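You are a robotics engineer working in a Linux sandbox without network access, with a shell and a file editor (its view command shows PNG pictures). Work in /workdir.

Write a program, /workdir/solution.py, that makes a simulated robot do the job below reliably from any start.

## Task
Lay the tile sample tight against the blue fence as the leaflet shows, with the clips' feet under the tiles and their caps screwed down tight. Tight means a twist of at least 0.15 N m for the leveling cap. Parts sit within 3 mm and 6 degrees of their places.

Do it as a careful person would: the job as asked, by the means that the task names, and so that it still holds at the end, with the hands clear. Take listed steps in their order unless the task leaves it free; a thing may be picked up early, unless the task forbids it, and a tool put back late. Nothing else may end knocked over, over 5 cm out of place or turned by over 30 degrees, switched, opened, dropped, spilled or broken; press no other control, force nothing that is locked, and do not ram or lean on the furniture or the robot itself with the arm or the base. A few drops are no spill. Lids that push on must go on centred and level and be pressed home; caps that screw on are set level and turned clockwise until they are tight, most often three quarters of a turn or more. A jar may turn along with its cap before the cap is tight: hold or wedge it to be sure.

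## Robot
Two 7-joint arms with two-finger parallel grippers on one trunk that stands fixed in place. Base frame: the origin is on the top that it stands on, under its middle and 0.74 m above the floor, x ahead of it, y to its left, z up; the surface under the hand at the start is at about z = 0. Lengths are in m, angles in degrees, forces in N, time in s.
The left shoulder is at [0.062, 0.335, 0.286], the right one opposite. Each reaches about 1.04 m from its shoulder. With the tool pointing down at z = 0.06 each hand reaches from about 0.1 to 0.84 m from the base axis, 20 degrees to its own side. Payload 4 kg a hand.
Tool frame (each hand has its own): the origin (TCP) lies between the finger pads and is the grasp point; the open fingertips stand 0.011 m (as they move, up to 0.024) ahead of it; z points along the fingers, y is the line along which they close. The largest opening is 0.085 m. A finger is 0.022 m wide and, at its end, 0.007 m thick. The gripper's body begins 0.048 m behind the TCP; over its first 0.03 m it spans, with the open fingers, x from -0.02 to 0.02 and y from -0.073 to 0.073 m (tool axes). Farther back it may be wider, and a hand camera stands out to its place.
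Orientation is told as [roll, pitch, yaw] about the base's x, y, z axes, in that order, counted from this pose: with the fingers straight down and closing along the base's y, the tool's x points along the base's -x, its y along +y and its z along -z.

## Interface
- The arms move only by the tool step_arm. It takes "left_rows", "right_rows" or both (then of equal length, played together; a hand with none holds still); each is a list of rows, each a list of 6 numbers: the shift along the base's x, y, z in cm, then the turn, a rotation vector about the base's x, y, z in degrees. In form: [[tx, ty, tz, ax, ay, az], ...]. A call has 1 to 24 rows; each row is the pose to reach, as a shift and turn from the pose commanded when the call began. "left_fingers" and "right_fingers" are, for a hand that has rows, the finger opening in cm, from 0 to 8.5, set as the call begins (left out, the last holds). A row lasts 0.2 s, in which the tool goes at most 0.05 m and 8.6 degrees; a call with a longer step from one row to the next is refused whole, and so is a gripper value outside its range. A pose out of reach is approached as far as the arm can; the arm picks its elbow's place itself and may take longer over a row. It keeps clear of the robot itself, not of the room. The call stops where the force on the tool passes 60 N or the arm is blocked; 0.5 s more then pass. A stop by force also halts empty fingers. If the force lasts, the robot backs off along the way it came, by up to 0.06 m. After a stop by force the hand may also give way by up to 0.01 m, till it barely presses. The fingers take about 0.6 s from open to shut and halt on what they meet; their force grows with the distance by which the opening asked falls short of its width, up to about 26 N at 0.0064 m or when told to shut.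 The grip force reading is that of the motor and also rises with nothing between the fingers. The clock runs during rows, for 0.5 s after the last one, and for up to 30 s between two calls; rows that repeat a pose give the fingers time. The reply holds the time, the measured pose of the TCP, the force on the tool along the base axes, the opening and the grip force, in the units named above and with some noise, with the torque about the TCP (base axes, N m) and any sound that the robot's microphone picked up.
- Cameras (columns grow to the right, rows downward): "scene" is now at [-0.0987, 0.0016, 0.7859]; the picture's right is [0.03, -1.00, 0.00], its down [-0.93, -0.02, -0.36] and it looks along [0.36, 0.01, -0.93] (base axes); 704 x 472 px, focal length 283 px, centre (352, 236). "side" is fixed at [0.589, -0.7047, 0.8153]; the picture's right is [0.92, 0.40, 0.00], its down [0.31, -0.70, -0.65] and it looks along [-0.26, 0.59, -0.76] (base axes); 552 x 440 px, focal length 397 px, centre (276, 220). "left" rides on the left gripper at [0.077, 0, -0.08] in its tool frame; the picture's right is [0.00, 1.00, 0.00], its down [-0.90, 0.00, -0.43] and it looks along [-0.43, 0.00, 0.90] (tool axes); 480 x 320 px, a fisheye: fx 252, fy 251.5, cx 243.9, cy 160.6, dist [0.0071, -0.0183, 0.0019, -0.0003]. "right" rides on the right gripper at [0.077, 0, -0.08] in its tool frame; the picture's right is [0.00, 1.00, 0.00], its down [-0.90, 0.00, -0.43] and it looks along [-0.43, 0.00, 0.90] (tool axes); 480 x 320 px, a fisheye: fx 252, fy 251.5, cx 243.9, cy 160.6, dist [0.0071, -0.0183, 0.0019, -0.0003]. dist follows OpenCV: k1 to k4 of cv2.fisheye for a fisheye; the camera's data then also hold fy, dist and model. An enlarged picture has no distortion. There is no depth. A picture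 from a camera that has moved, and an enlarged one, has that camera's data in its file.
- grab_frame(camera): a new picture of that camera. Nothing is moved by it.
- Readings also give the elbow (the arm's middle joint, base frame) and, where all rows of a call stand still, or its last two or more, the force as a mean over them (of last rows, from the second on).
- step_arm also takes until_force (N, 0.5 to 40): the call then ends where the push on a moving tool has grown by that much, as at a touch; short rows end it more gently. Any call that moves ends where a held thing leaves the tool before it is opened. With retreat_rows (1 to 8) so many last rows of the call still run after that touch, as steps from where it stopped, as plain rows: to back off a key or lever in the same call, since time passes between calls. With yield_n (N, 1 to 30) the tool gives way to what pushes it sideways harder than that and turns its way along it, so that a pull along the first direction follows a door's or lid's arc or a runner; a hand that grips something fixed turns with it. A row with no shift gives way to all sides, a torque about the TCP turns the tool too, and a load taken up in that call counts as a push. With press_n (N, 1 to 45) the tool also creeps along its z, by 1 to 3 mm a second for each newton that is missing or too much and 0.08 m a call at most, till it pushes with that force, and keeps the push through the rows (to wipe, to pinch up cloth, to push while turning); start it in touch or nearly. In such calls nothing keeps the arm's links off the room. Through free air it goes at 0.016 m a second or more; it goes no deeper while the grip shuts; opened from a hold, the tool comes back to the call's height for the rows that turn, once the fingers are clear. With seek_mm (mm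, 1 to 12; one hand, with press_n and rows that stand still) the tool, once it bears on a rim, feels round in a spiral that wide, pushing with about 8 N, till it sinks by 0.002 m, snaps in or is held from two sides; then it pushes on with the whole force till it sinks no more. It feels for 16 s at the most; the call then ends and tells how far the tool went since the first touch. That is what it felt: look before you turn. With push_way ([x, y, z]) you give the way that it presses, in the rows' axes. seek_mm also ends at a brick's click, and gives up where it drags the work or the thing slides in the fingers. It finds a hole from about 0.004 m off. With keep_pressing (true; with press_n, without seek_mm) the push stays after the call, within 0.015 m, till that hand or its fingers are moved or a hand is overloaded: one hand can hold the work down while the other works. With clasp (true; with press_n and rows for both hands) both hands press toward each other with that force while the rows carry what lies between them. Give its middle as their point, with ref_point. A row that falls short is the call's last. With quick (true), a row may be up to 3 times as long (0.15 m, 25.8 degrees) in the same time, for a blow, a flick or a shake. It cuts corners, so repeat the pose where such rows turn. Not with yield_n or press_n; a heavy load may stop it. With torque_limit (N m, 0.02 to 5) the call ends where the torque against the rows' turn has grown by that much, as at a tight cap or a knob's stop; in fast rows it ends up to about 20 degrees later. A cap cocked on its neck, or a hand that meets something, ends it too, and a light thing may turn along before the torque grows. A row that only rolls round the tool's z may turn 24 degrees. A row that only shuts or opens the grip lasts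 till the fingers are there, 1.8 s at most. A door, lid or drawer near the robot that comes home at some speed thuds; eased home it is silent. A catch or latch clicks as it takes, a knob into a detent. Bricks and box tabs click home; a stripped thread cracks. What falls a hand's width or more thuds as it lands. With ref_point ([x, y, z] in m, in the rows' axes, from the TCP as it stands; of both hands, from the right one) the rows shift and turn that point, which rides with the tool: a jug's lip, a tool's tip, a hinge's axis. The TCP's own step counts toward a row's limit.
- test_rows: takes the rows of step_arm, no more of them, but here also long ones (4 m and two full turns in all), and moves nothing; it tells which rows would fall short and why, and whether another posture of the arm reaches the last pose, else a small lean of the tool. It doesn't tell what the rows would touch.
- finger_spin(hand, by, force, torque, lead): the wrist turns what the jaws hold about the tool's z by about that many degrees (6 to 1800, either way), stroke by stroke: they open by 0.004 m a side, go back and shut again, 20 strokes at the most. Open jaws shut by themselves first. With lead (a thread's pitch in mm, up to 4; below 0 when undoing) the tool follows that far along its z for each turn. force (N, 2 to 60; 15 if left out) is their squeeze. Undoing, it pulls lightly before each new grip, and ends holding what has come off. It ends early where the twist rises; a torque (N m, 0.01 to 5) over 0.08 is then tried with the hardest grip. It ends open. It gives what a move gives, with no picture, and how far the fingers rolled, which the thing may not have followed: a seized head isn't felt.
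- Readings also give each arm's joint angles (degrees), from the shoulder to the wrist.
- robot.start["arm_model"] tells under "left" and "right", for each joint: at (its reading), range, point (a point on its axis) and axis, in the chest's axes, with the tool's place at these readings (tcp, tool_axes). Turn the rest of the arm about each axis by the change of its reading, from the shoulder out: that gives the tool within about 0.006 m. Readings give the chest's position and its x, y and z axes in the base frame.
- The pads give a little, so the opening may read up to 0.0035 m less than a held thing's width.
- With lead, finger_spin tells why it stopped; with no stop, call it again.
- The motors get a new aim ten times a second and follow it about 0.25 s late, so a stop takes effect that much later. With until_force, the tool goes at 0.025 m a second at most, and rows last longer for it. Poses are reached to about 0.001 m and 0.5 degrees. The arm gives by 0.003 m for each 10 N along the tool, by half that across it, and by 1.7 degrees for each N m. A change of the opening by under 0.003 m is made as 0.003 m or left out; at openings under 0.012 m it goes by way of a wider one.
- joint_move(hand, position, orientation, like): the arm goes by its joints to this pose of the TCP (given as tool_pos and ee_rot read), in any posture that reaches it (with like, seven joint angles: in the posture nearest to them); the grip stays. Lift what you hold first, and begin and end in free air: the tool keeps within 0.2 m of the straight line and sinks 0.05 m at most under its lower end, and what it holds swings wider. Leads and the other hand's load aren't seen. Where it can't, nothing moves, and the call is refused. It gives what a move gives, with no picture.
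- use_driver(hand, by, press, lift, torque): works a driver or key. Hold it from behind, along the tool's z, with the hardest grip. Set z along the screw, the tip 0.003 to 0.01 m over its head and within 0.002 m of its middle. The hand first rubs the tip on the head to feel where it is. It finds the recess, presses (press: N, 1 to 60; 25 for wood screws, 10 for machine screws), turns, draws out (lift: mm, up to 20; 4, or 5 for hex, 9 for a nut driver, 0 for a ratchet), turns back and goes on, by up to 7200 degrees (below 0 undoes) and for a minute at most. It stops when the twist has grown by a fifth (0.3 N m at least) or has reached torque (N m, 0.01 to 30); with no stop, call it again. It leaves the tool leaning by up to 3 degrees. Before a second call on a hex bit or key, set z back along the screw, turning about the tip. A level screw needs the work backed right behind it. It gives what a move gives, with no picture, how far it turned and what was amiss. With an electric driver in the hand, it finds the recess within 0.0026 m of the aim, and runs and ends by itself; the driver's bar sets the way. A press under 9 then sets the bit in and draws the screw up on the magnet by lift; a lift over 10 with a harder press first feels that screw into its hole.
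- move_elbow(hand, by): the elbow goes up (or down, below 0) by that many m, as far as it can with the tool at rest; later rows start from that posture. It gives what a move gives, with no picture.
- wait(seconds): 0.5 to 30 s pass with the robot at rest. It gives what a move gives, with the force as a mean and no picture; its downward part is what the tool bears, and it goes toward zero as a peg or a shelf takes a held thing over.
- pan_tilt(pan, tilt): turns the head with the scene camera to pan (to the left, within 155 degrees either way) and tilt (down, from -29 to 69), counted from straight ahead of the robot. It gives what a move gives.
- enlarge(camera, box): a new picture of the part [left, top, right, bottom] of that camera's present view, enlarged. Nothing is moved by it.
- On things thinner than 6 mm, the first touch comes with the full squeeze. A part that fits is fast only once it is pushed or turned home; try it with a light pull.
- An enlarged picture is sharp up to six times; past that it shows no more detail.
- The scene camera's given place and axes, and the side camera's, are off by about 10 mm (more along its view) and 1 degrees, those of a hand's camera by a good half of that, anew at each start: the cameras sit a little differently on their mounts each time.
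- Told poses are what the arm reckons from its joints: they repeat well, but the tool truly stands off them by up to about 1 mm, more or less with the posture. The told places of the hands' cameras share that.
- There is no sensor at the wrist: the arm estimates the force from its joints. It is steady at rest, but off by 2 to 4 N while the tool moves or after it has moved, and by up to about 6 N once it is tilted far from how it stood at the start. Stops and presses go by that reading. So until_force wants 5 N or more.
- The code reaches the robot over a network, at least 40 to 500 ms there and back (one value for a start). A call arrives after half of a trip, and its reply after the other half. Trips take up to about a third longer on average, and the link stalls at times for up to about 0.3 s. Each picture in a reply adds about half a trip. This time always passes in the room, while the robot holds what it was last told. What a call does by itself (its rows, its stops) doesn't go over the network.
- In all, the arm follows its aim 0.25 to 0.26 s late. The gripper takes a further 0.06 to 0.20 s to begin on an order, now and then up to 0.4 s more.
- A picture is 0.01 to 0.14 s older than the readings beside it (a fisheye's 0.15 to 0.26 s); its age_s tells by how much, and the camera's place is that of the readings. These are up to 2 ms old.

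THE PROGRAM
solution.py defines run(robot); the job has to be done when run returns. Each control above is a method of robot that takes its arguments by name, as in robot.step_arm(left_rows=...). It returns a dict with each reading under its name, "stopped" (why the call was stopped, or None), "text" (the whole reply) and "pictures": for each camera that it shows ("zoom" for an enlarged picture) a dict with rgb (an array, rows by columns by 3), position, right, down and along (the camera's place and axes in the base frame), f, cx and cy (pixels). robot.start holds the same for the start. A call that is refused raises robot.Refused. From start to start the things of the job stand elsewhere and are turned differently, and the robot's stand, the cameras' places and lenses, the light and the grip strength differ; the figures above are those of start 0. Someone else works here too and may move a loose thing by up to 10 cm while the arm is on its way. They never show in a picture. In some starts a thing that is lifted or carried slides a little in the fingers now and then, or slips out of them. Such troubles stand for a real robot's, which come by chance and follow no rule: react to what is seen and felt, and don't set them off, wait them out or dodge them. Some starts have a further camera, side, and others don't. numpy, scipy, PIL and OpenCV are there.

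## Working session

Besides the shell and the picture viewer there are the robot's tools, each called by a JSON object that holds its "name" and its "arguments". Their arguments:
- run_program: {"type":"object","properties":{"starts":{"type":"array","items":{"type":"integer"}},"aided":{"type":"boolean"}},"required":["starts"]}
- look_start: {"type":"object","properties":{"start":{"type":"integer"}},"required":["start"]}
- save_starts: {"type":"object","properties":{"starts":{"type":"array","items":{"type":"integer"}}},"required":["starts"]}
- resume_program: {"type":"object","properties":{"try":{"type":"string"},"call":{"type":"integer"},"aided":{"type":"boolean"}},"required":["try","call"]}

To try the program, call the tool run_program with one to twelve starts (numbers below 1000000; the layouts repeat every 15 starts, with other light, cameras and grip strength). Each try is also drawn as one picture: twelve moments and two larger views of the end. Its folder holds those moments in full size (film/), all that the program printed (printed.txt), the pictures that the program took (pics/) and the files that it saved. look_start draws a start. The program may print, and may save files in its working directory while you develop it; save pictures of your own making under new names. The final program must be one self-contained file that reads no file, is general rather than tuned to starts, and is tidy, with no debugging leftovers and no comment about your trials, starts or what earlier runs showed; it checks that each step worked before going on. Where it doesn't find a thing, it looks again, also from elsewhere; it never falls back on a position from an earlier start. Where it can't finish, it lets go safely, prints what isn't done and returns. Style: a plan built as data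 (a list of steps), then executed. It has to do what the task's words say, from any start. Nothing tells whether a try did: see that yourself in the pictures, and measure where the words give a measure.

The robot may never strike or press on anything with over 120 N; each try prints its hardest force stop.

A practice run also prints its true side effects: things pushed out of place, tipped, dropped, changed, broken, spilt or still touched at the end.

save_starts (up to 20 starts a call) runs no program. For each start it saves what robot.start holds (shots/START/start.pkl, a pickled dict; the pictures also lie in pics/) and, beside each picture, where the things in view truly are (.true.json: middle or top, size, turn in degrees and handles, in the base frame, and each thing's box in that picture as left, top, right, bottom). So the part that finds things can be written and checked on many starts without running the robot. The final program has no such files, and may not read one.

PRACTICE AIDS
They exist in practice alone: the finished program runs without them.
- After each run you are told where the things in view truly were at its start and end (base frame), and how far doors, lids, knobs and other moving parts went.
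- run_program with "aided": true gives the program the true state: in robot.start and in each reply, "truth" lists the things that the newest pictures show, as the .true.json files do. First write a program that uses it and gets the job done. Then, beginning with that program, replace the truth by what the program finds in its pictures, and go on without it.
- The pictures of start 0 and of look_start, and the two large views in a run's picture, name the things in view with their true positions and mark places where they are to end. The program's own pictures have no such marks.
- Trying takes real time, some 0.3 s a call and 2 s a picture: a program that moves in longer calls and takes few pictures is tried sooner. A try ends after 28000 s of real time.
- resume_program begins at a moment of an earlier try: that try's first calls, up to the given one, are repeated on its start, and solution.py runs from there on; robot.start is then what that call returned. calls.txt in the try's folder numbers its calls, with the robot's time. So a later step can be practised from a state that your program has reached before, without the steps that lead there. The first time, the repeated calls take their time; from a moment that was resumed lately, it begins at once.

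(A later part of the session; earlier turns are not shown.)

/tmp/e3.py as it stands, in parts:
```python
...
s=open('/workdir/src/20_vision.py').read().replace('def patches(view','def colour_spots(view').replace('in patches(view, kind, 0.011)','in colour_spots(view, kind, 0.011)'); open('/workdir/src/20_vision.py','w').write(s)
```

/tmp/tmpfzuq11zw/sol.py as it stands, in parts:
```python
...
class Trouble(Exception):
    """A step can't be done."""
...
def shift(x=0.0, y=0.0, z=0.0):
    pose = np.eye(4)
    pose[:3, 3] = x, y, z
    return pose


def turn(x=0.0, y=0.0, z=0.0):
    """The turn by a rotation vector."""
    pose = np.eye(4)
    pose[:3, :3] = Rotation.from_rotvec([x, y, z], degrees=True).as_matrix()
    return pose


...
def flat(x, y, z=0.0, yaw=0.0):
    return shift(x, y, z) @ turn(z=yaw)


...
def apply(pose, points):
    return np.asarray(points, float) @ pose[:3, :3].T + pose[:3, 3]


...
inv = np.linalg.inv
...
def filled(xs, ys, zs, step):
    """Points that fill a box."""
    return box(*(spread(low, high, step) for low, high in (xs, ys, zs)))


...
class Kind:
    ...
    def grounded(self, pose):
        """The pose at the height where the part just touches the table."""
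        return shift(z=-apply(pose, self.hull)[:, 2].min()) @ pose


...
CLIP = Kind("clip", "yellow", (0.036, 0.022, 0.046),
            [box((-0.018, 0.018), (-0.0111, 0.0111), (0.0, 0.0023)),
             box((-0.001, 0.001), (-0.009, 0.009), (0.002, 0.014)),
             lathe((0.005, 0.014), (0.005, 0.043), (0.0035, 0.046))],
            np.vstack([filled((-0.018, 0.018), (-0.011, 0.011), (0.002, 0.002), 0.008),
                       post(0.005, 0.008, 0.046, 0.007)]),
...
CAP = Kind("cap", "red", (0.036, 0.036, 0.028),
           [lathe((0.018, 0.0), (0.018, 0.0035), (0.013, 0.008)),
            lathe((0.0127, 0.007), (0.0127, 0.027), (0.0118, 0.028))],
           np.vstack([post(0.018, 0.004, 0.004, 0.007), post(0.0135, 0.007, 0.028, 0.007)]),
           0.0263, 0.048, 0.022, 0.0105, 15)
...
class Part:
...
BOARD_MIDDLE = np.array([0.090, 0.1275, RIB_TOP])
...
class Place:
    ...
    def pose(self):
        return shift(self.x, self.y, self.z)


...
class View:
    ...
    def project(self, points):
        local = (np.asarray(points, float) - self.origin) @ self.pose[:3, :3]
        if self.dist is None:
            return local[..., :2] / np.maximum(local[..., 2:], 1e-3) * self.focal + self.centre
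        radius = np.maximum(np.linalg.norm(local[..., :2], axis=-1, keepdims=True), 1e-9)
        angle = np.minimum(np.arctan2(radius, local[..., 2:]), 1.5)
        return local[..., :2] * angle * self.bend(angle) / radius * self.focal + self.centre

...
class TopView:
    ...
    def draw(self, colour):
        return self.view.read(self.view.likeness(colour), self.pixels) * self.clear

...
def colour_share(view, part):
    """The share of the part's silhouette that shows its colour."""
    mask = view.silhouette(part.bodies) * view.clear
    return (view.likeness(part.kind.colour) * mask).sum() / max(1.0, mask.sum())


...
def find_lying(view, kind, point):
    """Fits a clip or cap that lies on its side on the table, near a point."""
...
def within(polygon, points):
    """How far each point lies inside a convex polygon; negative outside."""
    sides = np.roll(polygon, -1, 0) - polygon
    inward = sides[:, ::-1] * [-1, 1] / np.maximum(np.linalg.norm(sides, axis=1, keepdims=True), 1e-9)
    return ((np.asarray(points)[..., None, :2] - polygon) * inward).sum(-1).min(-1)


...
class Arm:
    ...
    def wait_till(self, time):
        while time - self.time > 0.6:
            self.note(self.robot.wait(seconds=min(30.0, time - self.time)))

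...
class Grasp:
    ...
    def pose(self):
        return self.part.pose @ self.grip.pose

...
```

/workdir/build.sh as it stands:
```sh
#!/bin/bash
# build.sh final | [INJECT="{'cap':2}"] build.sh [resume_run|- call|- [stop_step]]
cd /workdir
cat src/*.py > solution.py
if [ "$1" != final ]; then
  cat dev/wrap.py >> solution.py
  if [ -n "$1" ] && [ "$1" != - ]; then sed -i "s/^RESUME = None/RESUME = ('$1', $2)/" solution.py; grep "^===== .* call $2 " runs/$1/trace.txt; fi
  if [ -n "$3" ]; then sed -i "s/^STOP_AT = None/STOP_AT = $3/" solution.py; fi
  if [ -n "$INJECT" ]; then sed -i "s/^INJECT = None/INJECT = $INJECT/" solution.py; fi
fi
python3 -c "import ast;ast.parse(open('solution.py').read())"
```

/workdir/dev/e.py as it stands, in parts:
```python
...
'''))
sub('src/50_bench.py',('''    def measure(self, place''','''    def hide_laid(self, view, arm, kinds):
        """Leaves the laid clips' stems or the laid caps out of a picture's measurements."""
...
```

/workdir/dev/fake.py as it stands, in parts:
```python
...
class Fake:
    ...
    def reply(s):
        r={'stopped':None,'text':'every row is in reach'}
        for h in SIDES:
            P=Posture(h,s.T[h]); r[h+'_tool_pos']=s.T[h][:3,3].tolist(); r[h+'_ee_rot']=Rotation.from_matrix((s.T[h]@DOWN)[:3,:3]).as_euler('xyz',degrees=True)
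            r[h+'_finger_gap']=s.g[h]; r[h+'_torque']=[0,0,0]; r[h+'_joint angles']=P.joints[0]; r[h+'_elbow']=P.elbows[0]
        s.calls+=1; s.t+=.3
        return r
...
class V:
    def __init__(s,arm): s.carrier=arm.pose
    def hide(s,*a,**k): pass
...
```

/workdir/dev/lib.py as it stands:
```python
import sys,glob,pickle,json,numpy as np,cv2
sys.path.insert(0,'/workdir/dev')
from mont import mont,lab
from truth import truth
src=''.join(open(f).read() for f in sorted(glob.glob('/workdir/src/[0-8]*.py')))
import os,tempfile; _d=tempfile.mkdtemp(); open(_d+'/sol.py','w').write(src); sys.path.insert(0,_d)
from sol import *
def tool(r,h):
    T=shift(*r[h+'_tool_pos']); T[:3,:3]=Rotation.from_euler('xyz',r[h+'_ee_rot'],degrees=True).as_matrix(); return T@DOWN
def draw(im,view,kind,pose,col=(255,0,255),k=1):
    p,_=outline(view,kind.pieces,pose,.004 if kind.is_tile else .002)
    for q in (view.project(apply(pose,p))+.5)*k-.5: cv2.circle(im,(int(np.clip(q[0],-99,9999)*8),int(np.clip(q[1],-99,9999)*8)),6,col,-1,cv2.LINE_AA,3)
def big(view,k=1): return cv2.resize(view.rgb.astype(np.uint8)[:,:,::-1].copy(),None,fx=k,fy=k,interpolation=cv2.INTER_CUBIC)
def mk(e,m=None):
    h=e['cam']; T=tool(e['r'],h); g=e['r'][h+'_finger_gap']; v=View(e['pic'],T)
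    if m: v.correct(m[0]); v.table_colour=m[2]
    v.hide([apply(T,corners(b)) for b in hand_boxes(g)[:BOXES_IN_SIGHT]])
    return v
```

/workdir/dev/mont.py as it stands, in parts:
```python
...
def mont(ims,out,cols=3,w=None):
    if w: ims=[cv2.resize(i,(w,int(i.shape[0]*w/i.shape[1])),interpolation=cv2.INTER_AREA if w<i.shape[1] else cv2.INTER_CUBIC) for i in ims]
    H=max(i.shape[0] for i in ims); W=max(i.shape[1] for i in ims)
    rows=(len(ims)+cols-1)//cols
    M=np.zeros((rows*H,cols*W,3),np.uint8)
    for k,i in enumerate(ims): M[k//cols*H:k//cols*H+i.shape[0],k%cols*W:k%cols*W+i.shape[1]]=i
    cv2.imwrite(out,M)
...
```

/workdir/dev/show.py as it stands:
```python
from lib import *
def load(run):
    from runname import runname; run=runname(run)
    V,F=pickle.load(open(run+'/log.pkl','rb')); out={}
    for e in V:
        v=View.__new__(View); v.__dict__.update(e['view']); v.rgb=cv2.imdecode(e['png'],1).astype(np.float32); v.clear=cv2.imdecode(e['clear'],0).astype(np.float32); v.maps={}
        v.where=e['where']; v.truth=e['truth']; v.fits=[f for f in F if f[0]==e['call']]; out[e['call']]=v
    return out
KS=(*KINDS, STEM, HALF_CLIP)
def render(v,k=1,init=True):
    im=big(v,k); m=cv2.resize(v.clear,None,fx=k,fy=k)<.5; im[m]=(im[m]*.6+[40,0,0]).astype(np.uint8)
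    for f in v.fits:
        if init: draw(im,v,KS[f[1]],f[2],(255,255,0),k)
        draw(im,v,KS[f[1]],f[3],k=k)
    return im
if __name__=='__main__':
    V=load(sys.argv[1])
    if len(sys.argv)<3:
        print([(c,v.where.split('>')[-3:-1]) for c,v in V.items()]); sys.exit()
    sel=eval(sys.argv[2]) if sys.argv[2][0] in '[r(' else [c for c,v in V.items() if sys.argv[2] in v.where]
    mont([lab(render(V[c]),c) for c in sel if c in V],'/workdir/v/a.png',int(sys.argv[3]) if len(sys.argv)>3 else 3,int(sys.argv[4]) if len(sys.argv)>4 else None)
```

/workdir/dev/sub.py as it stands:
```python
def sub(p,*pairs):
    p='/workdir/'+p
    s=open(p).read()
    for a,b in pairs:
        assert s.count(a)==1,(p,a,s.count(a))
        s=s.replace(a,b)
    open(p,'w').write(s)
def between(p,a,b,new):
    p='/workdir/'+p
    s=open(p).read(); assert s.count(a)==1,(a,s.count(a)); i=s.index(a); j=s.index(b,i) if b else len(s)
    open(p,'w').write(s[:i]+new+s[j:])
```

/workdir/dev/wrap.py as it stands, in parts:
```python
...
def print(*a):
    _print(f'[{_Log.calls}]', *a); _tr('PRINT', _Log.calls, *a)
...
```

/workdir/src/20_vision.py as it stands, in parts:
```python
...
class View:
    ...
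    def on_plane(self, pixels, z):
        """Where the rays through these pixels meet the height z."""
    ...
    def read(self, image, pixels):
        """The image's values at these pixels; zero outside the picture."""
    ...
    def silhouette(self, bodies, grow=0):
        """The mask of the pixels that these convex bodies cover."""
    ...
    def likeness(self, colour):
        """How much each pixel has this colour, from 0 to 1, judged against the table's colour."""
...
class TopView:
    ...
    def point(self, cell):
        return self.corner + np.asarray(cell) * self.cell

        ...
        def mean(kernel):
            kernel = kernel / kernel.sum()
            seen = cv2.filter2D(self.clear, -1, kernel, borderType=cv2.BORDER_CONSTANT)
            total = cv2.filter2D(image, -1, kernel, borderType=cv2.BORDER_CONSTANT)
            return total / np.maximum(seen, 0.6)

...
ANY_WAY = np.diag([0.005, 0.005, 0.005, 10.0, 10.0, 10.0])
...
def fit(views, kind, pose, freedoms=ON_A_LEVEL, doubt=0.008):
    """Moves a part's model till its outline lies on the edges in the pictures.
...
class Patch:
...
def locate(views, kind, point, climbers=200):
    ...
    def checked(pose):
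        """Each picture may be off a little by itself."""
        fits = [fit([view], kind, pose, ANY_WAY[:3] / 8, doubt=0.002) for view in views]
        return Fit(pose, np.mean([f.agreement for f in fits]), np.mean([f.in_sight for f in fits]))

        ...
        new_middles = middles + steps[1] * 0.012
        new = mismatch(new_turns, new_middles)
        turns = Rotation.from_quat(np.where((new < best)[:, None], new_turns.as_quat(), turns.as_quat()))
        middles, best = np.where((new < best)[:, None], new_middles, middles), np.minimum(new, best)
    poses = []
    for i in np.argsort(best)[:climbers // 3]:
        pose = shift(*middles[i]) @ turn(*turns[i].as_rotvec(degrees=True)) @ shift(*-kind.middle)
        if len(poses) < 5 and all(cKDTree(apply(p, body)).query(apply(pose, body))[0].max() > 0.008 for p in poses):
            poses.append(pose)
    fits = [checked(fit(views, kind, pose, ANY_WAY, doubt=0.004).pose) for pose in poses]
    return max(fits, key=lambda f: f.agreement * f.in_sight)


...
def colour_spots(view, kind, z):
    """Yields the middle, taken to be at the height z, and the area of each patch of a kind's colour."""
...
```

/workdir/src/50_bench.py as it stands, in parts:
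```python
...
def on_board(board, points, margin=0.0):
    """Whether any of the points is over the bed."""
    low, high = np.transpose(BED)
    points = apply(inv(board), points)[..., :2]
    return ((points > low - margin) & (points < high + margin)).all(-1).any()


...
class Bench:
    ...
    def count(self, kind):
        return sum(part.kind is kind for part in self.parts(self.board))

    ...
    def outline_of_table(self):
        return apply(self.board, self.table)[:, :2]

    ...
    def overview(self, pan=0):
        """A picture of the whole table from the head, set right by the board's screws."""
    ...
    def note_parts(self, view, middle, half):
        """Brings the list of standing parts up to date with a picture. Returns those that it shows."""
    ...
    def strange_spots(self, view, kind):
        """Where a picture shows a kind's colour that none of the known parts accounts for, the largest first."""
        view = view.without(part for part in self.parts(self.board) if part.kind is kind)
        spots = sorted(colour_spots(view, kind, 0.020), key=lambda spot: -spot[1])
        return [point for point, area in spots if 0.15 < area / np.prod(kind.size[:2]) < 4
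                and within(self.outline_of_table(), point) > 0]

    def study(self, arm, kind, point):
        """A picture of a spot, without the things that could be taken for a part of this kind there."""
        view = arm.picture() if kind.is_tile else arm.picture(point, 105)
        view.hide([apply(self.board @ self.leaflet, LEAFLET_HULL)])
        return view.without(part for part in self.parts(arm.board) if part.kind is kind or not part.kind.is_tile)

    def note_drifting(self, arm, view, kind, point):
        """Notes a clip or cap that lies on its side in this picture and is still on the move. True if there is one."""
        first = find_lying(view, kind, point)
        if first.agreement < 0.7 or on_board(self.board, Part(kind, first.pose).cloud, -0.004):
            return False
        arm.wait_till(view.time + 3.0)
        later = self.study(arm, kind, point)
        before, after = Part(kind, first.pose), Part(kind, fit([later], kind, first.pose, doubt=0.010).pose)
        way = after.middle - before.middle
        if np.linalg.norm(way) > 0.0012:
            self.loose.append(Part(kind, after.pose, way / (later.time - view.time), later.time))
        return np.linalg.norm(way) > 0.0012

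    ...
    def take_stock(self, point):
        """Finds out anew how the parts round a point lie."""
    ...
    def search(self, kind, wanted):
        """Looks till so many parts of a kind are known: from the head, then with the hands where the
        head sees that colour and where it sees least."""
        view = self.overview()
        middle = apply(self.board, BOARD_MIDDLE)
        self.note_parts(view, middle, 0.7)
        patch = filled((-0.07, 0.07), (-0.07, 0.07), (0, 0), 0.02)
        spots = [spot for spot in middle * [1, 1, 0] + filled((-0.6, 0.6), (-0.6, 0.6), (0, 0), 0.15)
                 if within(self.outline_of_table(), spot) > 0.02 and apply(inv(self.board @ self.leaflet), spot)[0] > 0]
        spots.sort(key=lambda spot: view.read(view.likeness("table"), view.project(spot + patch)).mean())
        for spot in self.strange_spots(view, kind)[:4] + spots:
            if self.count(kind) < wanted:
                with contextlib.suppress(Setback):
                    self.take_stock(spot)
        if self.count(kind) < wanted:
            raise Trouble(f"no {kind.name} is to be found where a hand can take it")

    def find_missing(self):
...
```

```bash
cd /workdir && cat $(ls -t /tmp/*.py | head -2); ls runs | tail -20; grep -n "time_s\|'text'" -r /workdir/runs/032_start11/calls.txt | head -3; head -30 runs/032_start11/calls.txt | cut -c1-200
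```

```text
import sys; sys.path.insert(0,'/workdir/dev')
from sub import *
between('src/60_handling.py','def rests(kind','def grips_on','''def rests(kind, grip, gap, spare=0.0):
    """Yields the poses in which a grip lets a part be set on the table: upright, leaning, on its side."""
    about, hand = np.cross(-grip[:3, 2], UP), apply(grip, extremes(gap))
    for angle in [0.0] if kind.is_tile else [0.0, SAFE_LEAN[kind] / 2, SAFE_LEAN[kind], LYING]:
        pose = turn(*about / max(np.linalg.norm(about), 1e-9) * angle)
        pose[2, 3] = -apply(pose, kind.hull)[:, 2].min()
        if kind.is_tile or lean(pose @ grip) < MOST_LEAN and apply(pose, hand)[:, 2].min() > spare - 0.001:
            yield pose


def toppled_grips(part):
    """Yields the grips on a clip or cap that lies on its side or its head. Those that can right it are best."""
    kind, axis, on_head = part.kind, part.pose[:3, 2], part.pose[2, 2] < -0.8
    surface, ground = np.vstack([kind.hull, kind.cloud]), apply(part.pose, kind.hull)[:, 2].min()
    for (point, width, lengthwise), tilt in itertools.product(HOLDS[kind], range(-56, 57, 8)):
        if on_head:
            lines = [] if lengthwise else apply(placed(part.pose, 0), lathe((1.0, 0.0), sides=12))
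        else:
            lines = np.outer([1, -1], axis if lengthwise else np.cross(UP, axis))
        hold, (pose, pad) = shift(*apply(part.pose, point)), leaning_pad(width, tilt)
        depths = {min(depth, hold[2, 3] - ground - 0.0015) for depth in (0.010, 0.0055, 0.003)}
        for closing, depth in itertools.product(lines, (d for d in depths if d > 0.002)):
            hold[:3, :3] = Rotation.align_vectors([closing, UP], [[0, 1, 0], UP], [1e6, 1])[0].as_matrix()
            z = -depth - pad[:, 2].min()
            grip = inv(part.pose) @ hold @ shift(-pad[abs(pad[:, 2] + z) < 0.001, 0].mean(), 0, z) @ pose
            points = apply(inv(grip), surface)
            if box_distance(points[abs(points[:, 1]) > width / 2 + 0.0015], hand_boxes(width)).min(initial=1) < 0.002:
                continue
            onward = min(((lean(rest @ grip) / 25) ** 2 + lean(rest) / 6 for rest in rests(kind, grip, width, 0.002)),
                         default=np.inf)
            for room in (0.020, 0.011):
                yield Grip(grip, width, width + room, (tilt / 25) ** 2 + onward + 0.004 / depth + 0.01 / room)


''')
import sys; sys.path.insert(0,'/workdir/dev')
from sub import *
sub('dev/fake.py',
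("    def hide(s,*a,**k): pass\n","    def hide(s,*a,**k): pass\n    def without(s,*a): return s\n"),
("def look(s,arm,p,wide=False)","def look(s,arm,p)"),("def search(s,k): raise","def search(s,k,n): raise"),
("s.robot.width=g.part.kind.width","s.robot.width=g.grip.width"),
("{g.grip.tilt or ''}","{round(slant(g.grip.pose)) or ''}"),
("for n in eval(sys.argv[1]):","for n in eval(sys.argv[1]) if __name__=='__main__' else []:"))
028_start8
028_start9
029_start12
029_start2
029_start3
029_start5
029_start6
030_start1
030_start11
030_start12
030_start7
030_start8
030_start9
031_start7
032_start0
032_start10
032_start11
032_start13
032_start14
032_start4
1 0.1 s test_rows
2 5.6 s step_arm
3 10.8 s step_arm
4 11.8 s step_arm
5 12.0 s test_rows
6 17.4 s step_arm
7 22.6 s step_arm
8 23.9 s pan_tilt
9 24.0 s grab_frame
10 26.6 s enlarge
11 28.4 s test_rows
12 32.4 s step_arm
13 32.6 s grab_frame
14 32.9 s test_rows
15 36.7 s step_arm
16 36.9 s grab_frame
17 37.3 s test_rows
18 41.1 s step_arm
19 41.2 s grab_frame
20 41.8 s test_rows
21 43.9 s step_arm
22 44.0 s grab_frame
23 44.5 s test_rows
24 46.8 s step_arm
25 46.9 s grab_frame
26 47.6 s test_rows
27 53.0 s step_arm
28 53.2 s grab_frame
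29 53.8 s test_rows
30 56.1 s step_arm
```

```bash
cd /workdir && cat > dev/lying.py <<'EOF'
from show import *
import time
runs=sys.argv[1:] or ['32.11','32.13','32.14','29.5','29.6','29.12','29.2','29.3','30.1','30.7','30.8','30.9','30.12']
KN={'leveling clip':CLIP,'leveling cap':CAP}
ims=[]
for run in runs:
    try: V=load(run)
    except Exception as e: print(run,e); continue
    for c,v in V.items():
        if 'examine' not in v.where and 'study' not in v.where and not v.where.endswith('view_point>picture') : 
            if v.rgb.shape[0]==320 and v.dist is not None: continue
        if v.dist is not None or 'overview' in v.where or 'close_view' in v.where: continue
        T=[t for t in v.truth or [] if t['name'] in KN and 60<t['tilt']<130]
        T=[t for t in T if abs(v.project(np.array(t['centre']))/v.rgb.shape[1::-1]-.5).max()<.3 and t['centre'][2]<.016]
        if not T: continue
        t=T[0]; kind=KN[t['name']]; t0=time.time()
        f=find_lying(v,kind,np.array(t['centre'])+[.004,.004,.008]); p=Part(kind,f.pose)
        print(run,c,kind.name,f'agree {f.agreement:.2f} sight {f.in_sight:.2f} share {colour_share(v,p):.2f} tilt {np.degrees(np.arccos(f.pose[2,2])):.0f}/{t["tilt"]} err',np.round((p.middle-t['centre'])*1000,1),f'{time.time()-t0:.1f}s')
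        im=big(v); draw(im,v,kind,f.pose); ims.append(lab(cv2.resize(im,(300,300)),f'{run} {c}'))
mont(ims[:40],'/workdir/v/a.png',6)
EOF
python3 dev/lying.py
```

```text
32.11 154 clip agree 0.85 sight 1.00 share 0.98 tilt 99/98 err [-0.4 -0.2  0.1] 0.6s
32.11 157 clip agree 0.67 sight 1.00 share 0.96 tilt 99/98 err [ 0.8 -0.4  0.1] 0.4s
32.11 160 clip agree 0.73 sight 1.00 share 0.96 tilt 99/98 err [0.6 0.3 0.1] 0.5s
32.11 184 clip agree 0.76 sight 1.00 share 0.97 tilt 99/98 err [ 0.  -0.   0.1] 0.4s
32.11 187 clip agree 0.87 sight 1.00 share 0.97 tilt 99/98 err [-0.7  0.6  0.1] 0.4s
32.11 192 clip agree 0.71 sight 1.00 share 0.94 tilt 99/98 err [0.2 0.7 0.1] 0.4s
32.11 204 clip agree 0.86 sight 1.00 share 0.97 tilt 99/98 err [-1.   0.5  0.1] 0.4s
32.11 208 clip agree 0.77 sight 1.00 share 0.93 tilt 99/98 err [-0.3  0.7  0.1] 0.4s
32.11 212 clip agree 0.80 sight 1.00 share 0.95 tilt 99/98 err [0.4 1.1 0.1] 0.4s
32.11 298 clip agree 0.90 sight 1.00 share 0.94 tilt 99/98 err [-0.6  0.3  0.1] 0.4s
32.11 302 clip agree 0.88 sight 1.00 share 0.93 tilt 99/98 err [0.1 0.8 0.1] 0.4s
32.11 306 clip agree 0.91 sight 1.00 share 0.96 tilt 99/98 err [-0.  -0.1  0.1] 0.4s
32.13 277 clip agree 0.77 sight 1.00 share 0.96 tilt 99/98 err [-0.5  0.   0.1] 0.7s
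32.13 280 clip agree 0.79 sight 1.00 share 0.98 tilt 99/98 err [-0.1  0.4  0.1] 0.7s
32.13 285 clip agree 0.78 sight 1.00 share 0.96 tilt 99/98 err [ 0.4 -0.2  0.1] 0.7s
32.13 297 clip agree 0.85 sight 1.00 share 0.94 tilt 99/98 err [-0.8  1.1  0.1] 0.7s
32.13 300 clip agree 0.77 sight 0.87 share 0.99 tilt 99/98 err [-0.8  1.4  0.1] 0.6s
32.13 305 clip agree 0.66 sight 1.00 share 0.93 tilt 99/98 err [-1.2  0.5  0.1] 0.7s
32.13 312 clip agree 0.68 sight 1.00 share 0.86 tilt 99/98 err [-1.4  0.   0.1] 0.7s
32.13 315 clip agree 0.61 sight 0.85 share 0.98 tilt 99/98 err [-0.8  1.2  0.1] 0.7s
32.13 320 clip agree 0.70 sight 1.00 share 0.85 tilt 108/98 err [-0.1 -1.6  2.9] 0.7s
32.13 334 clip agree 0.35 sight 1.00 share 0.80 tilt 108/98 err [6.9 6.  2.9] 0.7s
32.13 337 clip agree 0.67 sight 0.87 share 0.97 tilt 99/98 err [0.9 1.1 0.1] 0.4s
32.13 342 clip agree 0.46 sight 0.80 share 0.81 tilt 108/98 err [6.7 5.7 2.9] 0.4s
32.13 349 clip agree 0.35 sight 1.00 share 0.76 tilt 108/98 err [6.6 6.3 2.9] 0.4s
32.13 353 clip agree 0.73 sight 0.86 share 0.97 tilt 99/98 err [0.4 0.3 0.1] 0.4s
32.13 357 clip agree 0.70 sight 0.91 share 0.96 tilt 99/98 err [-1.  -0.5  0.1] 0.4s
32.13 373 clip agree 0.36 sight 1.00 share 0.78 tilt 108/98 err [6.8 8.2 2.9] 0.4s
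32.13 377 clip agree 0.70 sight 0.84 share 0.97 tilt 99/98 err [-1.   0.2  0.1] 0.6s
32.13 382 clip agree 0.39 sight 0.87 share 0.82 tilt 108/98 err [5.1 6.1 2.9] 0.6s
32.13 418 clip agree 0.71 sight 0.85 share 0.89 tilt 99/98 err [ 0.3 -0.5  0.1] 0.5s
32.13 422 clip agree 0.67 sight 0.85 share 0.96 tilt 99/98 err [0.  0.5 0.1] 0.5s
32.13 426 clip agree 0.66 sight 0.94 share 0.95 tilt 99/98 err [0.2 0.1 0.1] 0.4s
32.13 539 clip agree 0.83 sight 1.00 share 0.97 tilt 99/98 err [0.1 0.  0.1] 0.4s
32.13 542 clip agree 0.91 sight 1.00 share 0.96 tilt 99/98 err [0.5 0.7 0.1] 0.4s
32.13 547 clip agree 0.80 sight 1.00 share 0.97 tilt 99/98 err [0.4 0.5 0.1] 0.4s
29.12 434 cap agree 0.86 sight 1.00 share 0.99 tilt 103/100 err [0.3 1.  0.3] 0.3s
29.12 438 cap agree 0.68 sight 1.00 share 0.99 tilt 103/100 err [0.6 0.2 0.3] 0.3s
29.12 441 cap agree 0.83 sight 1.00 share 0.98 tilt 103/100 err [0.5 0.7 0.3] 0.3s
29.12 444 cap agree 0.73 sight 1.00 share 0.96 tilt 103/100 err [0.4 0.2 0.3] 0.4s
29.12 447 cap agree 0.87 sight 1.00 share 0.98 tilt 103/100 err [-0.3  1.1  0.3] 0.3s
29.12 451 cap agree 0.74 sight 1.00 share 0.99 tilt 103/100 err [0.5 0.2 0.3] 0.3s
29.12 498 cap agree 0.93 sight 1.00 share 0.99 tilt 103/100 err [0.7 0.5 0.3] 0.3s
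29.12 502 cap agree 0.91 sight 1.00 share 0.99 tilt 103/100 err [0.2 0.6 0.3] 0.4s
29.12 506 cap agree 0.90 sight 1.00 share 0.99 tilt 103/100 err [ 1.2 -0.4  0.3] 0.3s
29.2 462 cap agree 0.80 sight 1.00 share 0.99 tilt 103/100 err [1.1 0.7 0.3] 0.3s
29.2 466 cap agree 0.88 sight 1.00 share 0.99 tilt 103/100 err [0.8 0.7 0.3] 0.3s
29.2 470 cap agree 0.72 sight 1.00 share 0.99 tilt 103/100 err [2.4 0.  0.3] 0.3s
29.2 571 cap agree 0.83 sight 1.00 share 0.97 tilt 103/100 err [-0.4 -1.2  0.3] 0.3s
29.2 574 cap agree 0.71 sight 1.00 share 0.95 tilt 103/100 err [ 1.3 -1.3  0.3] 0.4s
29.2 578 cap agree 0.84 sight 1.00 share 0.99 tilt 103/100 err [ 0.5 -0.6  0.3] 0.3s
29.3 524 cap agree 0.79 sight 1.00 share 0.99 tilt 103/100 err [0.5 0.1 0.3] 0.3s
29.3 527 cap agree 0.77 sight 1.00 share 0.97 tilt 103/100 err [-0.5  0.5  0.3] 0.3s
29.3 532 cap agree 0.88 sight 1.00 share 0.99 tilt 103/100 err [ 0.5 -0.3  0.3] 0.4s
30.1 275 clip agree 0.73 sight 1.00 share 0.97 tilt 99/98 err [-0.3 -1.3  0.1] 0.4s
30.1 279 clip agree 0.64 sight 1.00 share 0.97 tilt 99/98 err [0.2 0.1 0.1] 0.4s
30.1 282 clip agree 0.75 sight 1.00 share 0.98 tilt 99/98 err [-0.6 -0.5  0.1] 0.4s
30.1 302 clip agree 0.90 sight 1.00 share 0.96 tilt 99/98 err [-0.7 -0.   0.1] 0.4s
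30.1 306 clip agree 0.71 sight 1.00 share 0.97 tilt 99/98 err [-0.6  0.6  0.1] 0.5s
30.1 310 clip agree 0.68 sight 1.00 share 0.98 tilt 99/98 err [-1.3 -0.1  0.1] 0.4s
30.1 338 clip agree 0.71 sight 1.00 share 0.98 tilt 99/98 err [-0.4  0.1  0.1] 0.4s
30.1 342 clip agree 0.63 sight 1.00 share 0.98 tilt 99/98 err [-0.9  0.8  0.1] 0.4s
30.1 346 clip agree 0.71 sight 1.00 share 0.97 tilt 99/98 err [-1.6 -0.9  0.1] 0.5s
30.1 359 clip agree 0.85 sight 1.00 share 0.97 tilt 99/98 err [ 0.4 -0.5  0.1] 0.4s
30.1 363 clip agree 0.77 sight 1.00 share 0.95 tilt 99/98 err [ 0.2 -0.   0.1] 0.5s
30.1 367 clip agree 0.87 sight 1.00 share 0.94 tilt 99/98 err [-0.  -0.7  0.1] 0.4s
30.1 381 clip agree 0.91 sight 1.00 share 0.95 tilt 99/98 err [-0.6 -0.   0.1] 0.4s
30.1 385 clip agree 0.69 sight 1.00 share 0.99 tilt 99/98 err [-0.4 -0.   0.1] 0.4s
30.1 389 clip agree 0.81 sight 1.00 share 0.96 tilt 99/98 err [-1.  -0.6  0.1] 0.4s
30.1 407 clip agree 0.64 sight 1.00 share 0.98 tilt 99/98 err [ 0.1 -0.5  0.1] 0.4s
30.1 411 clip agree 0.73 sight 0.81 share 0.94 tilt 99/98 err [ 1.1 -0.7  0.1] 0.5s
30.1 415 clip agree 0.64 sight 1.00 share 0.63 tilt 99/98 err [ 0.3 -1.5  0.1] 0.4s
```

```bash
cd /workdir && python3 - <<'EOF'
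import sys; sys.path.insert(0,'/workdir/dev')
from sub import *
between('src/20_vision.py','def find_lying','def stands_on_table','''def find_lying(view, kind, point):
    """Fits a clip or cap that lies on its side on the table, near a point."""
    def on_spot(pose):
        pixels = np.argwhere(view.silhouette(Part(kind, pose).bodies))[:, ::-1]
        return shift(*spot - view.on_plane(pixels.mean(0), spot[2])) @ pose if len(pixels) else pose

    spot = min((spot for spot, area in colour_spots(view, kind, 0.008) if area > 0.0002),
               key=lambda spot: np.linalg.norm(spot - point), default=point)
    fits = []
    for about in np.eye(3)[:2]:
        side = min((kind.grounded(turn(*about * angle) @ shift(*-kind.middle)) for angle in range(90, 115)),
                   key=lambda pose: apply(pose, kind.middle)[2])
        fits += [fit([view], kind, on_spot(flat(*spot[:2], 0, yaw) @ side), doubt=0.005) for yaw in range(0, 360, 15)]
    return max(fits, key=lambda f: f.agreement * f.in_sight * colour_share(view, Part(kind, f.pose)) ** 2)


''')
EOF
python3 dev/lying.py 32.11 32.13 29.2 30.1 | cut -c1-110
```

```text
32.11 154 clip agree 0.86 sight 1.00 share 0.98 tilt 99/98 err [-0.5 -0.2  0.1] 0.9s
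32.11 157 clip agree 0.67 sight 1.00 share 0.96 tilt 99/98 err [ 0.8 -0.4  0.1] 1.0s
32.11 160 clip agree 0.73 sight 1.00 share 0.96 tilt 99/98 err [0.6 0.3 0.1] 1.1s
32.11 184 clip agree 0.76 sight 1.00 share 0.97 tilt 99/98 err [ 0.  -0.   0.1] 1.0s
32.11 187 clip agree 0.90 sight 1.00 share 0.97 tilt 99/98 err [-0.7  0.7  0.1] 0.6s
32.11 192 clip agree 0.75 sight 1.00 share 0.94 tilt 99/98 err [0.3 0.7 0.1] 1.0s
32.11 204 clip agree 0.86 sight 1.00 share 0.97 tilt 99/98 err [-1.   0.5  0.1] 1.1s
32.11 208 clip agree 0.80 sight 1.00 share 0.93 tilt 99/98 err [-0.3  0.6  0.1] 0.6s
32.11 212 clip agree 0.80 sight 1.00 share 0.95 tilt 99/98 err [0.4 1.  0.1] 0.6s
32.11 298 clip agree 0.90 sight 1.00 share 0.95 tilt 99/98 err [-0.7  0.3  0.1] 0.7s
32.11 302 clip agree 0.89 sight 1.00 share 0.93 tilt 99/98 err [0.1 0.8 0.1] 0.6s
32.11 306 clip agree 0.91 sight 1.00 share 0.96 tilt 99/98 err [-0.  -0.2  0.1] 1.0s
32.13 277 clip agree 0.77 sight 1.00 share 0.96 tilt 99/98 err [-0.5  0.   0.1] 0.7s
32.13 280 clip agree 0.80 sight 1.00 share 0.98 tilt 99/98 err [-0.1  0.4  0.1] 0.8s
32.13 285 clip agree 0.79 sight 1.00 share 0.96 tilt 99/98 err [ 0.4 -0.2  0.1] 0.6s
32.13 297 clip agree 0.86 sight 1.00 share 0.94 tilt 99/98 err [-0.8  1.1  0.1] 0.6s
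32.13 300 clip agree 0.77 sight 0.87 share 0.99 tilt 99/98 err [-0.8  1.4  0.1] 0.6s
32.13 305 clip agree 0.64 sight 1.00 share 0.92 tilt 99/98 err [-1.4  0.5  0.1] 0.6s
32.13 312 clip agree 0.68 sight 1.00 share 0.86 tilt 99/98 err [-1.4  0.   0.1] 0.8s
32.13 315 clip agree 0.63 sight 0.85 share 0.98 tilt 99/98 err [-0.8  1.2  0.1] 0.6s
32.13 320 clip agree 0.61 sight 1.00 share 0.93 tilt 99/98 err [-0.6  0.1  0.1] 0.7s
32.13 334 clip agree 0.76 sight 0.92 share 0.93 tilt 99/98 err [-0.3 -0.8  0.1] 0.7s
32.13 337 clip agree 0.68 sight 0.87 share 0.97 tilt 99/98 err [0.9 1.1 0.1] 0.8s
32.13 342 clip agree 0.66 sight 0.83 share 0.94 tilt 99/98 err [0.5 0.5 0.1] 0.7s
32.13 349 clip agree 0.70 sight 0.88 share 0.94 tilt 99/98 err [-0.6 -1.5  0.1] 0.9s
32.13 353 clip agree 0.73 sight 0.86 share 0.97 tilt 99/98 err [0.4 0.4 0.1] 0.6s
32.13 357 clip agree 0.70 sight 0.91 share 0.96 tilt 99/98 err [-1.  -0.5  0.1] 0.6s
32.13 373 clip agree 0.76 sight 0.87 share 0.94 tilt 99/98 err [-0.7 -0.8  0.1] 0.7s
32.13 377 clip agree 0.70 sight 0.84 share 0.97 tilt 99/98 err [-1.   0.2  0.1] 0.6s
32.13 382 clip agree 0.74 sight 0.82 share 0.96 tilt 99/98 err [0.8 0.5 0.1] 0.7s
32.13 418 clip agree 0.71 sight 0.85 share 0.89 tilt 99/98 err [ 0.3 -0.5  0.1] 0.8s
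32.13 422 clip agree 0.68 sight 0.85 share 0.96 tilt 99/98 err [0.  0.5 0.1] 0.6s
32.13 426 clip agree 0.65 sight 0.94 share 0.94 tilt 99/98 err [0.2 0.1 0.1] 0.6s
32.13 539 clip agree 0.83 sight 1.00 share 0.97 tilt 99/98 err [0.1 0.  0.1] 0.6s
32.13 542 clip agree 0.91 sight 1.00 share 0.96 tilt 99/98 err [0.5 0.7 0.1] 0.6s
32.13 547 clip agree 0.80 sight 1.00 share 0.97 tilt 99/98 err [0.3 0.5 0.1] 0.6s
29.2 462 cap agree 0.80 sight 1.00 share 0.99 tilt 103/100 err [1.1 0.7 0.3] 0.7s
29.2 466 cap agree 0.88 sight 1.00 share 0.99 tilt 103/100 err [0.8 0.7 0.3] 0.6s
29.2 470 cap agree 0.72 sight 1.00 share 0.99 tilt 103/100 err [2.4 0.1 0.3] 0.5s
29.2 571 cap agree 0.83 sight 1.00 share 0.97 tilt 103/100 err [-0.4 -1.2  0.3] 0.6s
29.2 574 cap agree 0.71 sight 1.00 share 0.95 tilt 103/100 err [ 1.3 -1.3  0.3] 0.6s
29.2 578 cap agree 0.84 sight 1.00 share 0.99 tilt 103/100 err [ 0.5 -0.6  0.3] 0.5s
30.1 275 clip agree 0.73 sight 1.00 share 0.97 tilt 99/98 err [-0.2 -1.3  0.1] 0.6s
30.1 279 clip agree 0.64 sight 1.00 share 0.97 tilt 99/98 err [0.2 0.1 0.1] 0.6s
30.1 282 clip agree 0.75 sight 1.00 share 0.98 tilt 99/98 err [-0.6 -0.5  0.1] 0.6s
30.1 302 clip agree 0.91 sight 1.00 share 0.97 tilt 99/98 err [-0.8 -0.   0.1] 0.6s
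30.1 306 clip agree 0.72 sight 1.00 share 0.97 tilt 99/98 err [-0.6  0.7  0.1] 0.6s
30.1 310 clip agree 0.69 sight 1.00 share 0.98 tilt 99/98 err [-1.3 -0.1  0.1] 0.6s
30.1 338 clip agree 0.71 sight 1.00 share 0.98 tilt 99/98 err [-0.4  0.1  0.1] 0.6s
30.1 342 clip agree 0.65 sight 1.00 share 0.98 tilt 99/98 err [-0.9  0.8  0.1] 0.6s
30.1 346 clip agree 0.71 sight 1.00 share 0.97 tilt 99/98 err [-1.6 -0.9  0.1] 0.6s
30.1 359 clip agree 0.85 sight 1.00 share 0.97 tilt 99/98 err [ 0.4 -0.5  0.1] 0.6s
30.1 363 clip agree 0.77 sight 1.00 share 0.96 tilt 99/98 err [ 0.2 -0.   0.1] 0.6s
30.1 367 clip agree 0.87 sight 1.00 share 0.94 tilt 99/98 err [-0.  -0.7  0.1] 0.6s
30.1 381 clip agree 0.91 sight 1.00 share 0.95 tilt 99/98 err [-0.6 -0.   0.1] 0.7s
30.1 385 clip agree 0.72 sight 1.00 share 0.99 tilt 99/98 err [-0.4 -0.   0.1] 0.6s
30.1 389 clip agree 0.81 sight 1.00 share 0.96 tilt 99/98 err [-1.  -0.6  0.1] 0.6s
30.1 407 clip agree 0.64 sight 1.00 share 0.98 tilt 99/98 err [ 0.1 -0.5  0.1] 0.6s
30.1 411 clip agree 0.73 sight 0.81 share 0.94 tilt 99/98 err [ 1.  -0.7  0.1] 0.6s
30.1 415 clip agree 0.41 sight 1.00 share 0.60 tilt 99/98 err [-7.5 -2.5  0.1] 0.6s
```

```bash
cd /workdir && python3 - <<'EOF'
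import sys; sys.path.insert(0,'/workdir/dev')
from sub import *
sub('src/50_bench.py',
('''        first = find_lying(view, kind, point)
        if first.agreement < 0.7 or on_board(self.board, Part(kind, first.pose).cloud, -0.004):
            return False
        arm.wait_till(view.time + 3.0)
        later = self.study(arm, kind, point)
        before, after = Part(kind, first.pose), Part(kind, fit([later], kind, first.pose, doubt=0.010).pose)
''','''        first = find_lying(view, kind, point)
        before = Part(kind, first.pose)
        if first.agreement < 0.55 or colour_share(view, before) < 0.8 or on_board(self.board, before.cloud, -0.004):
            return False
        arm.wait_till(view.time + 3.0)
        later = self.study(arm, kind, point)
        after = Part(kind, fit([later], kind, first.pose, doubt=0.010).pose)
'''),
('''        view = self.overview()
        middle = apply(self.board, BOARD_MIDDLE)
        self.note_parts(view, middle, 0.7)
        patch = filled((-0.07, 0.07), (-0.07, 0.07), (0, 0), 0.02)
        spots = [spot for spot in middle * [1, 1, 0] + filled((-0.6, 0.6), (-0.6, 0.6), (0, 0), 0.15)
                 if within(self.outline_of_table(), spot) > 0.02 and apply(inv(self.board @ self.leaflet), spot)[0] > 0]
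        spots.sort(key=lambda spot: view.read(view.likeness("table"), view.project(spot + patch)).mean())
        for spot in self.strange_spots(view, kind)[:4] + spots:
            if self.count(kind) < wanted:
                with contextlib.suppress(Setback):
                    self.take_stock(spot)
        if self.count(kind) < wanted:
            raise Trouble(f"no {kind.name} is to be found where a hand can take it")
''','''        middle, patch = apply(self.board, BOARD_MIDDLE), filled((-0.07, 0.07), (-0.07, 0.07), (0, 0), 0.02)
        grid = [spot for spot in middle * [1, 1, 0] + filled((-0.6, 0.6), (-0.6, 0.6), (0, 0), 0.15)
                if within(self.outline_of_table(), spot) > 0.02 and apply(inv(self.board @ self.leaflet), spot)[0] > 0]
        for blind_spots in (3, len(grid), 0):
            view = self.overview()
            self.note_parts(view, middle, 0.7)
            grid.sort(key=lambda spot: view.read(view.likeness("table"), view.project(spot + patch)).mean())
            for spot in self.strange_spots(view, kind)[:4] + grid[:blind_spots]:
                if self.count(kind) < wanted:
                    with contextlib.suppress(Setback):
                        self.take_stock(spot)
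            if self.count(kind) >= wanted:
                return
        raise Trouble(f"no {kind.name} is to be found where a hand can take it")
'''))
sub('src/20_vision.py',
('''            poses.append(pose)
    fits = [checked(fit(views, kind, pose, ANY_WAY, doubt=0.004).pose) for pose in poses]
''','''            poses.append(pose)
    fits = [checked(fit(views, kind, pose, ANY_WAY, doubt=0.004).pose) for pose in poses]
    fits += [] if kind.is_tile else [checked(fit(views, kind, find_lying(views[0], kind, point).pose).pose)]
'''))
sub('dev/fake.py',("r={'stopped':None,","r={'time_s':s.t,'stopped':None,"),("s.carrier=arm.pose","s.carrier=arm.pose; s.time=arm.time"))
EOF
grep -n "EXAMINED\|INJECT\|PRINT\|TAKE" runs/032_start13/trace.txt | cut -c1-220 | sed -n 1,60p
```

```text
54:TAKE 68 left ('gr', [0.685, 0.571, 0.005]) lean 0 slant 0 width 0.0496 opening 0.068 direct True
63:INJECT 76 green tile 3 12
67:PRINT 78 Setback in "lay a green tile against the fence": the green tile slipped out of the fingers.
79:EXAMINED 92 green tile [0.667, 0.42, 0.02] [('gr', [0.662, 0.411, 0.011], 7)] [] truth ([0.661, 0.411, 0.011], 6)
81:TAKE 94 left ('gr', [0.662, 0.411, 0.011], 7) lean 7 slant 0 width 0.0496 opening 0.068 direct False
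85:PRINT 96 Setback in "lay a green tile against the fence": the green tile is no longer where it was.
98:EXAMINED 110 green tile [0.681, 0.47, 0.02] [('gr', [0.691, 0.5, 0.005])] [] truth ([0.691, 0.5, 0.005], 0)
102:TAKE 113 left ('gr', [0.691, 0.5, 0.005]) lean 0 slant 0 width 0.0496 opening 0.068 direct True
137:TAKE 146 left ('gr', [0.461, 0.461, 0.005]) lean 0 slant 0 width 0.0496 opening 0.068 direct True
147:INJECT 155 green tile 3 11
151:PRINT 157 Setback in "lay a green tile against the fence": the green tile slipped out of the fingers.
164:EXAMINED 171 green tile [0.358, 0.348, 0.02] [('gr', [0.354, 0.346, 0.005])] [] truth ([0.353, 0.346, 0.005], 0)
173:TAKE 177 left ('gr', [0.593, 0.339, 0.005]) lean 0 slant 0 width 0.0496 opening 0.068 direct True
207:TAKE 209 left ('cl', [0.158, -0.009, 0.023]) lean 0 slant 0 width 0.0097 opening 0.034 direct True
233:TAKE 231 left ('cl', [0.135, -0.131, 0.023]) lean 0 slant 0 width 0.0097 opening 0.034 direct True
242:INJECT 239 clip 10 11
246:PRINT 241 Setback in "slide a clip under the first row": the clip slipped out of the fingers.
259:EXAMINED 256 clip [0.33, 0.169, 0.02] [('cl', [0.321, 0.17, 0.023], 105)] [] truth ([0.321, 0.17, 0.022], 103)
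261:TAKE 258 left ('cl', [0.321, 0.17, 0.023], 105) lean 0 slant 105 width 0.0097 opening 0.030 direct False
287:EXAMINED 285 clip [0.314, -0.039, 0.02] [] [] truth ([0.341, -0.039, 0.008], 98)
303:EXAMINED 305 clip [0.385, -0.038, 0.02] [] [] truth ([0.408, -0.025, 0.008], 98)
315:EXAMINED 320 clip [0.411, -0.0, 0.02] [] [] truth ([0.443, 0.015, 0.008], 98)
332:EXAMINED 342 clip [0.485, 0.062, 0.02] [] [] truth ([0.497, 0.071, 0.008], 98)
344:EXAMINED 357 clip [0.487, 0.067, 0.02] [] [] truth ([0.52, 0.096, 0.008], 98)
363:EXAMINED 382 clip [0.564, 0.153, 0.02] [] [] truth ([0.578, 0.163, 0.008], 98)
394:EXAMINED 426 clip [0.589, 0.192, 0.02] [('cl', [0.589, 0.176, 0.008], 97)] [] truth ([0.589, 0.176, 0.008], 98)
405:EXAMINED 439 clip [-0.069, -0.089, 0.02] [('cl', [-0.066, -0.086, 0.023])] [] truth ([-0.066, -0.086, 0.023], 0)
424:TAKE 451 left ('cl', [-0.066, -0.086, 0.023]) lean 12 slant 12 width 0.0097 opening 0.034 direct True
441:TAKE 466 left ('cl', [0.12, -0.08, 0.023]) lean 0 slant 0 width 0.0097 opening 0.034 direct True
450:INJECT 474 clip 8 9
454:PRINT 476 Setback in "slide a clip under the first row": the clip slipped out of the fingers.
466:EXAMINED 490 clip [0.302, 0.206, 0.02] [('cl', [0.299, 0.203, 0.022], 104)] [] truth ([0.299, 0.203, 0.022], 104)
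468:TAKE 492 left ('cl', [0.299, 0.203, 0.022], 104) lean 48 slant 56 width 0.0097 opening 0.030 direct False
494:EXAMINED 518 clip [0.599, 0.357, 0.02] [('cl', [0.6, 0.36, 0.023])] [] truth ([0.6, 0.359, 0.023], 0)
496:TAKE 520 left ('cl', [0.589, 0.176, 0.008], 97) lean 25 slant 90 width 0.0023 opening 0.022 direct False
522:EXAMINED 547 clip [0.553, 0.304, 0.02] [('cl', [0.548, 0.3, 0.008], 99)] [] truth ([0.548, 0.3, 0.008], 98)
526:TAKE 551 left ('cl', [0.548, 0.3, 0.008], 99) lean 40 slant 59 width 0.0097 opening 0.030 direct False
554:EXAMINED 579 clip [0.522, 0.321, 0.02] [('cl', [0.52, 0.32, 0.023])] [] truth ([0.52, 0.32, 0.023], 0)
575:TAKE 593 left ('cl', [0.52, 0.32, 0.023]) lean 0 slant 0 width 0.0097 opening 0.034 direct True
601:TAKE 615 left ('cr', [0.672, 0.304, 0.005]) lean 0 slant 0 width 0.0496 opening 0.068 direct True
635:TAKE 647 left ('cl', [0.6, 0.36, 0.023]) lean 0 slant 0 width 0.0097 opening 0.034 direct True
664:TAKE 673 right ('cl', [0.022, 0.169, 0.023]) lean 0 slant 0 width 0.0097 opening 0.034 direct True
694:TAKE 700 left ('gr', [0.55, 0.616, 0.005]) lean 0 slant 0 width 0.0496 opening 0.068 direct True
736:TAKE 742 left ('gr', [0.416, 0.397, 0.005]) lean 0 slant 0 width 0.0496 opening 0.068 direct True
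770:TAKE 774 left ('ca', [0.258, 0.028, 0.014]) lean 0 slant 0 width 0.0263 opening 0.048 direct True
779:INJECT 782 cap 12 15
783:PRINT 784 Setback in "put on a cap and run it down": the cap slipped out of the fingers.
796:EXAMINED 799 cap [0.464, 0.13, 0.02] [('ca', [0.464, 0.131, 0.04], 0)] [] truth ([0.464, 0.131, 0.039], 0)
798:TAKE 801 left ('ca', [0.464, 0.131, 0.04], 0) lean 0 slant 0 width 0.0263 opening 0.048 direct False
849:TAKE 831 left ('ca', [0.56, 0.281, 0.014]) lean 0 slant 0 width 0.0263 opening 0.048 direct True
895:TAKE 872 left ('ca', [0.278, -0.108, 0.014]) lean 0 slant 0 width 0.0263 opening 0.048 direct True
904:INJECT 880 cap 4 29
908:PRINT 882 Setback in "put on a cap and run it down": the cap slipped out of the fingers.
922:EXAMINED 897 cap [0.285, -0.03, 0.02] [('ca', [0.286, -0.027, 0.014])] [] truth ([0.285, -0.027, 0.014], 0)
971:TAKE 929 left ('ca', [0.285, -0.027, 0.014]) lean 0 slant 0 width 0.0263 opening 0.048 direct True
1012:TAKE 965 left ('ca', [0.171, 0.107, 0.014]) lean 12 slant 12 width 0.0263 opening 0.048 direct True
1058:TAKE 1006 left ('ca', [0.18, -0.261, 0.014]) lean 0 slant 0 width 0.0263 opening 0.048 direct True
```

```bash
cd /workdir && time python3 dev/fake.py "[0,2,11]"
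```

```text
   impossible row ['park', 'withdraw', 'rise', 'glide', 'follow'] right [ 11.   2.   0.  99.  -0.  80. 169.]
0 0 Rgr Rgr Rcl Rcl Lcr Lcl Lcl Lgr Lgr24 Rca Rca Rca Lca | sim 719 calls 381 jm 1 cpu 19
2 0 Lgr Lgr Lcl Lcl Lcr Lcl24 Rcl Lgr [lpush24,0.126] Lgr [lpush12,0.045] Lca Lca Lca Lca12 | sim 766 calls 394 jm 0 cpu 18
   impossible row ['park', 'withdraw', 'rise', 'glide', 'follow'] right [  9.  15.   0.  86.   0.  79. 171.]
   impossible row ['park', 'withdraw', 'follow'] right [  9.  15.   0.  86.   0.  79. 171.]
11 0 Rgr Lgr Lcl Lcl Lcr Rcl Rcl12 Rgr Lgr24 Lca Rca Rca Rca | sim 714 calls 383 jm 0 cpu 11
real	0m50.080s
user	0m49.066s
sys	0m1.192s
```

```bash
cd /workdir && INJECT="{'clip':3}" ./build.sh - - 8
```

```text
(no output)
```

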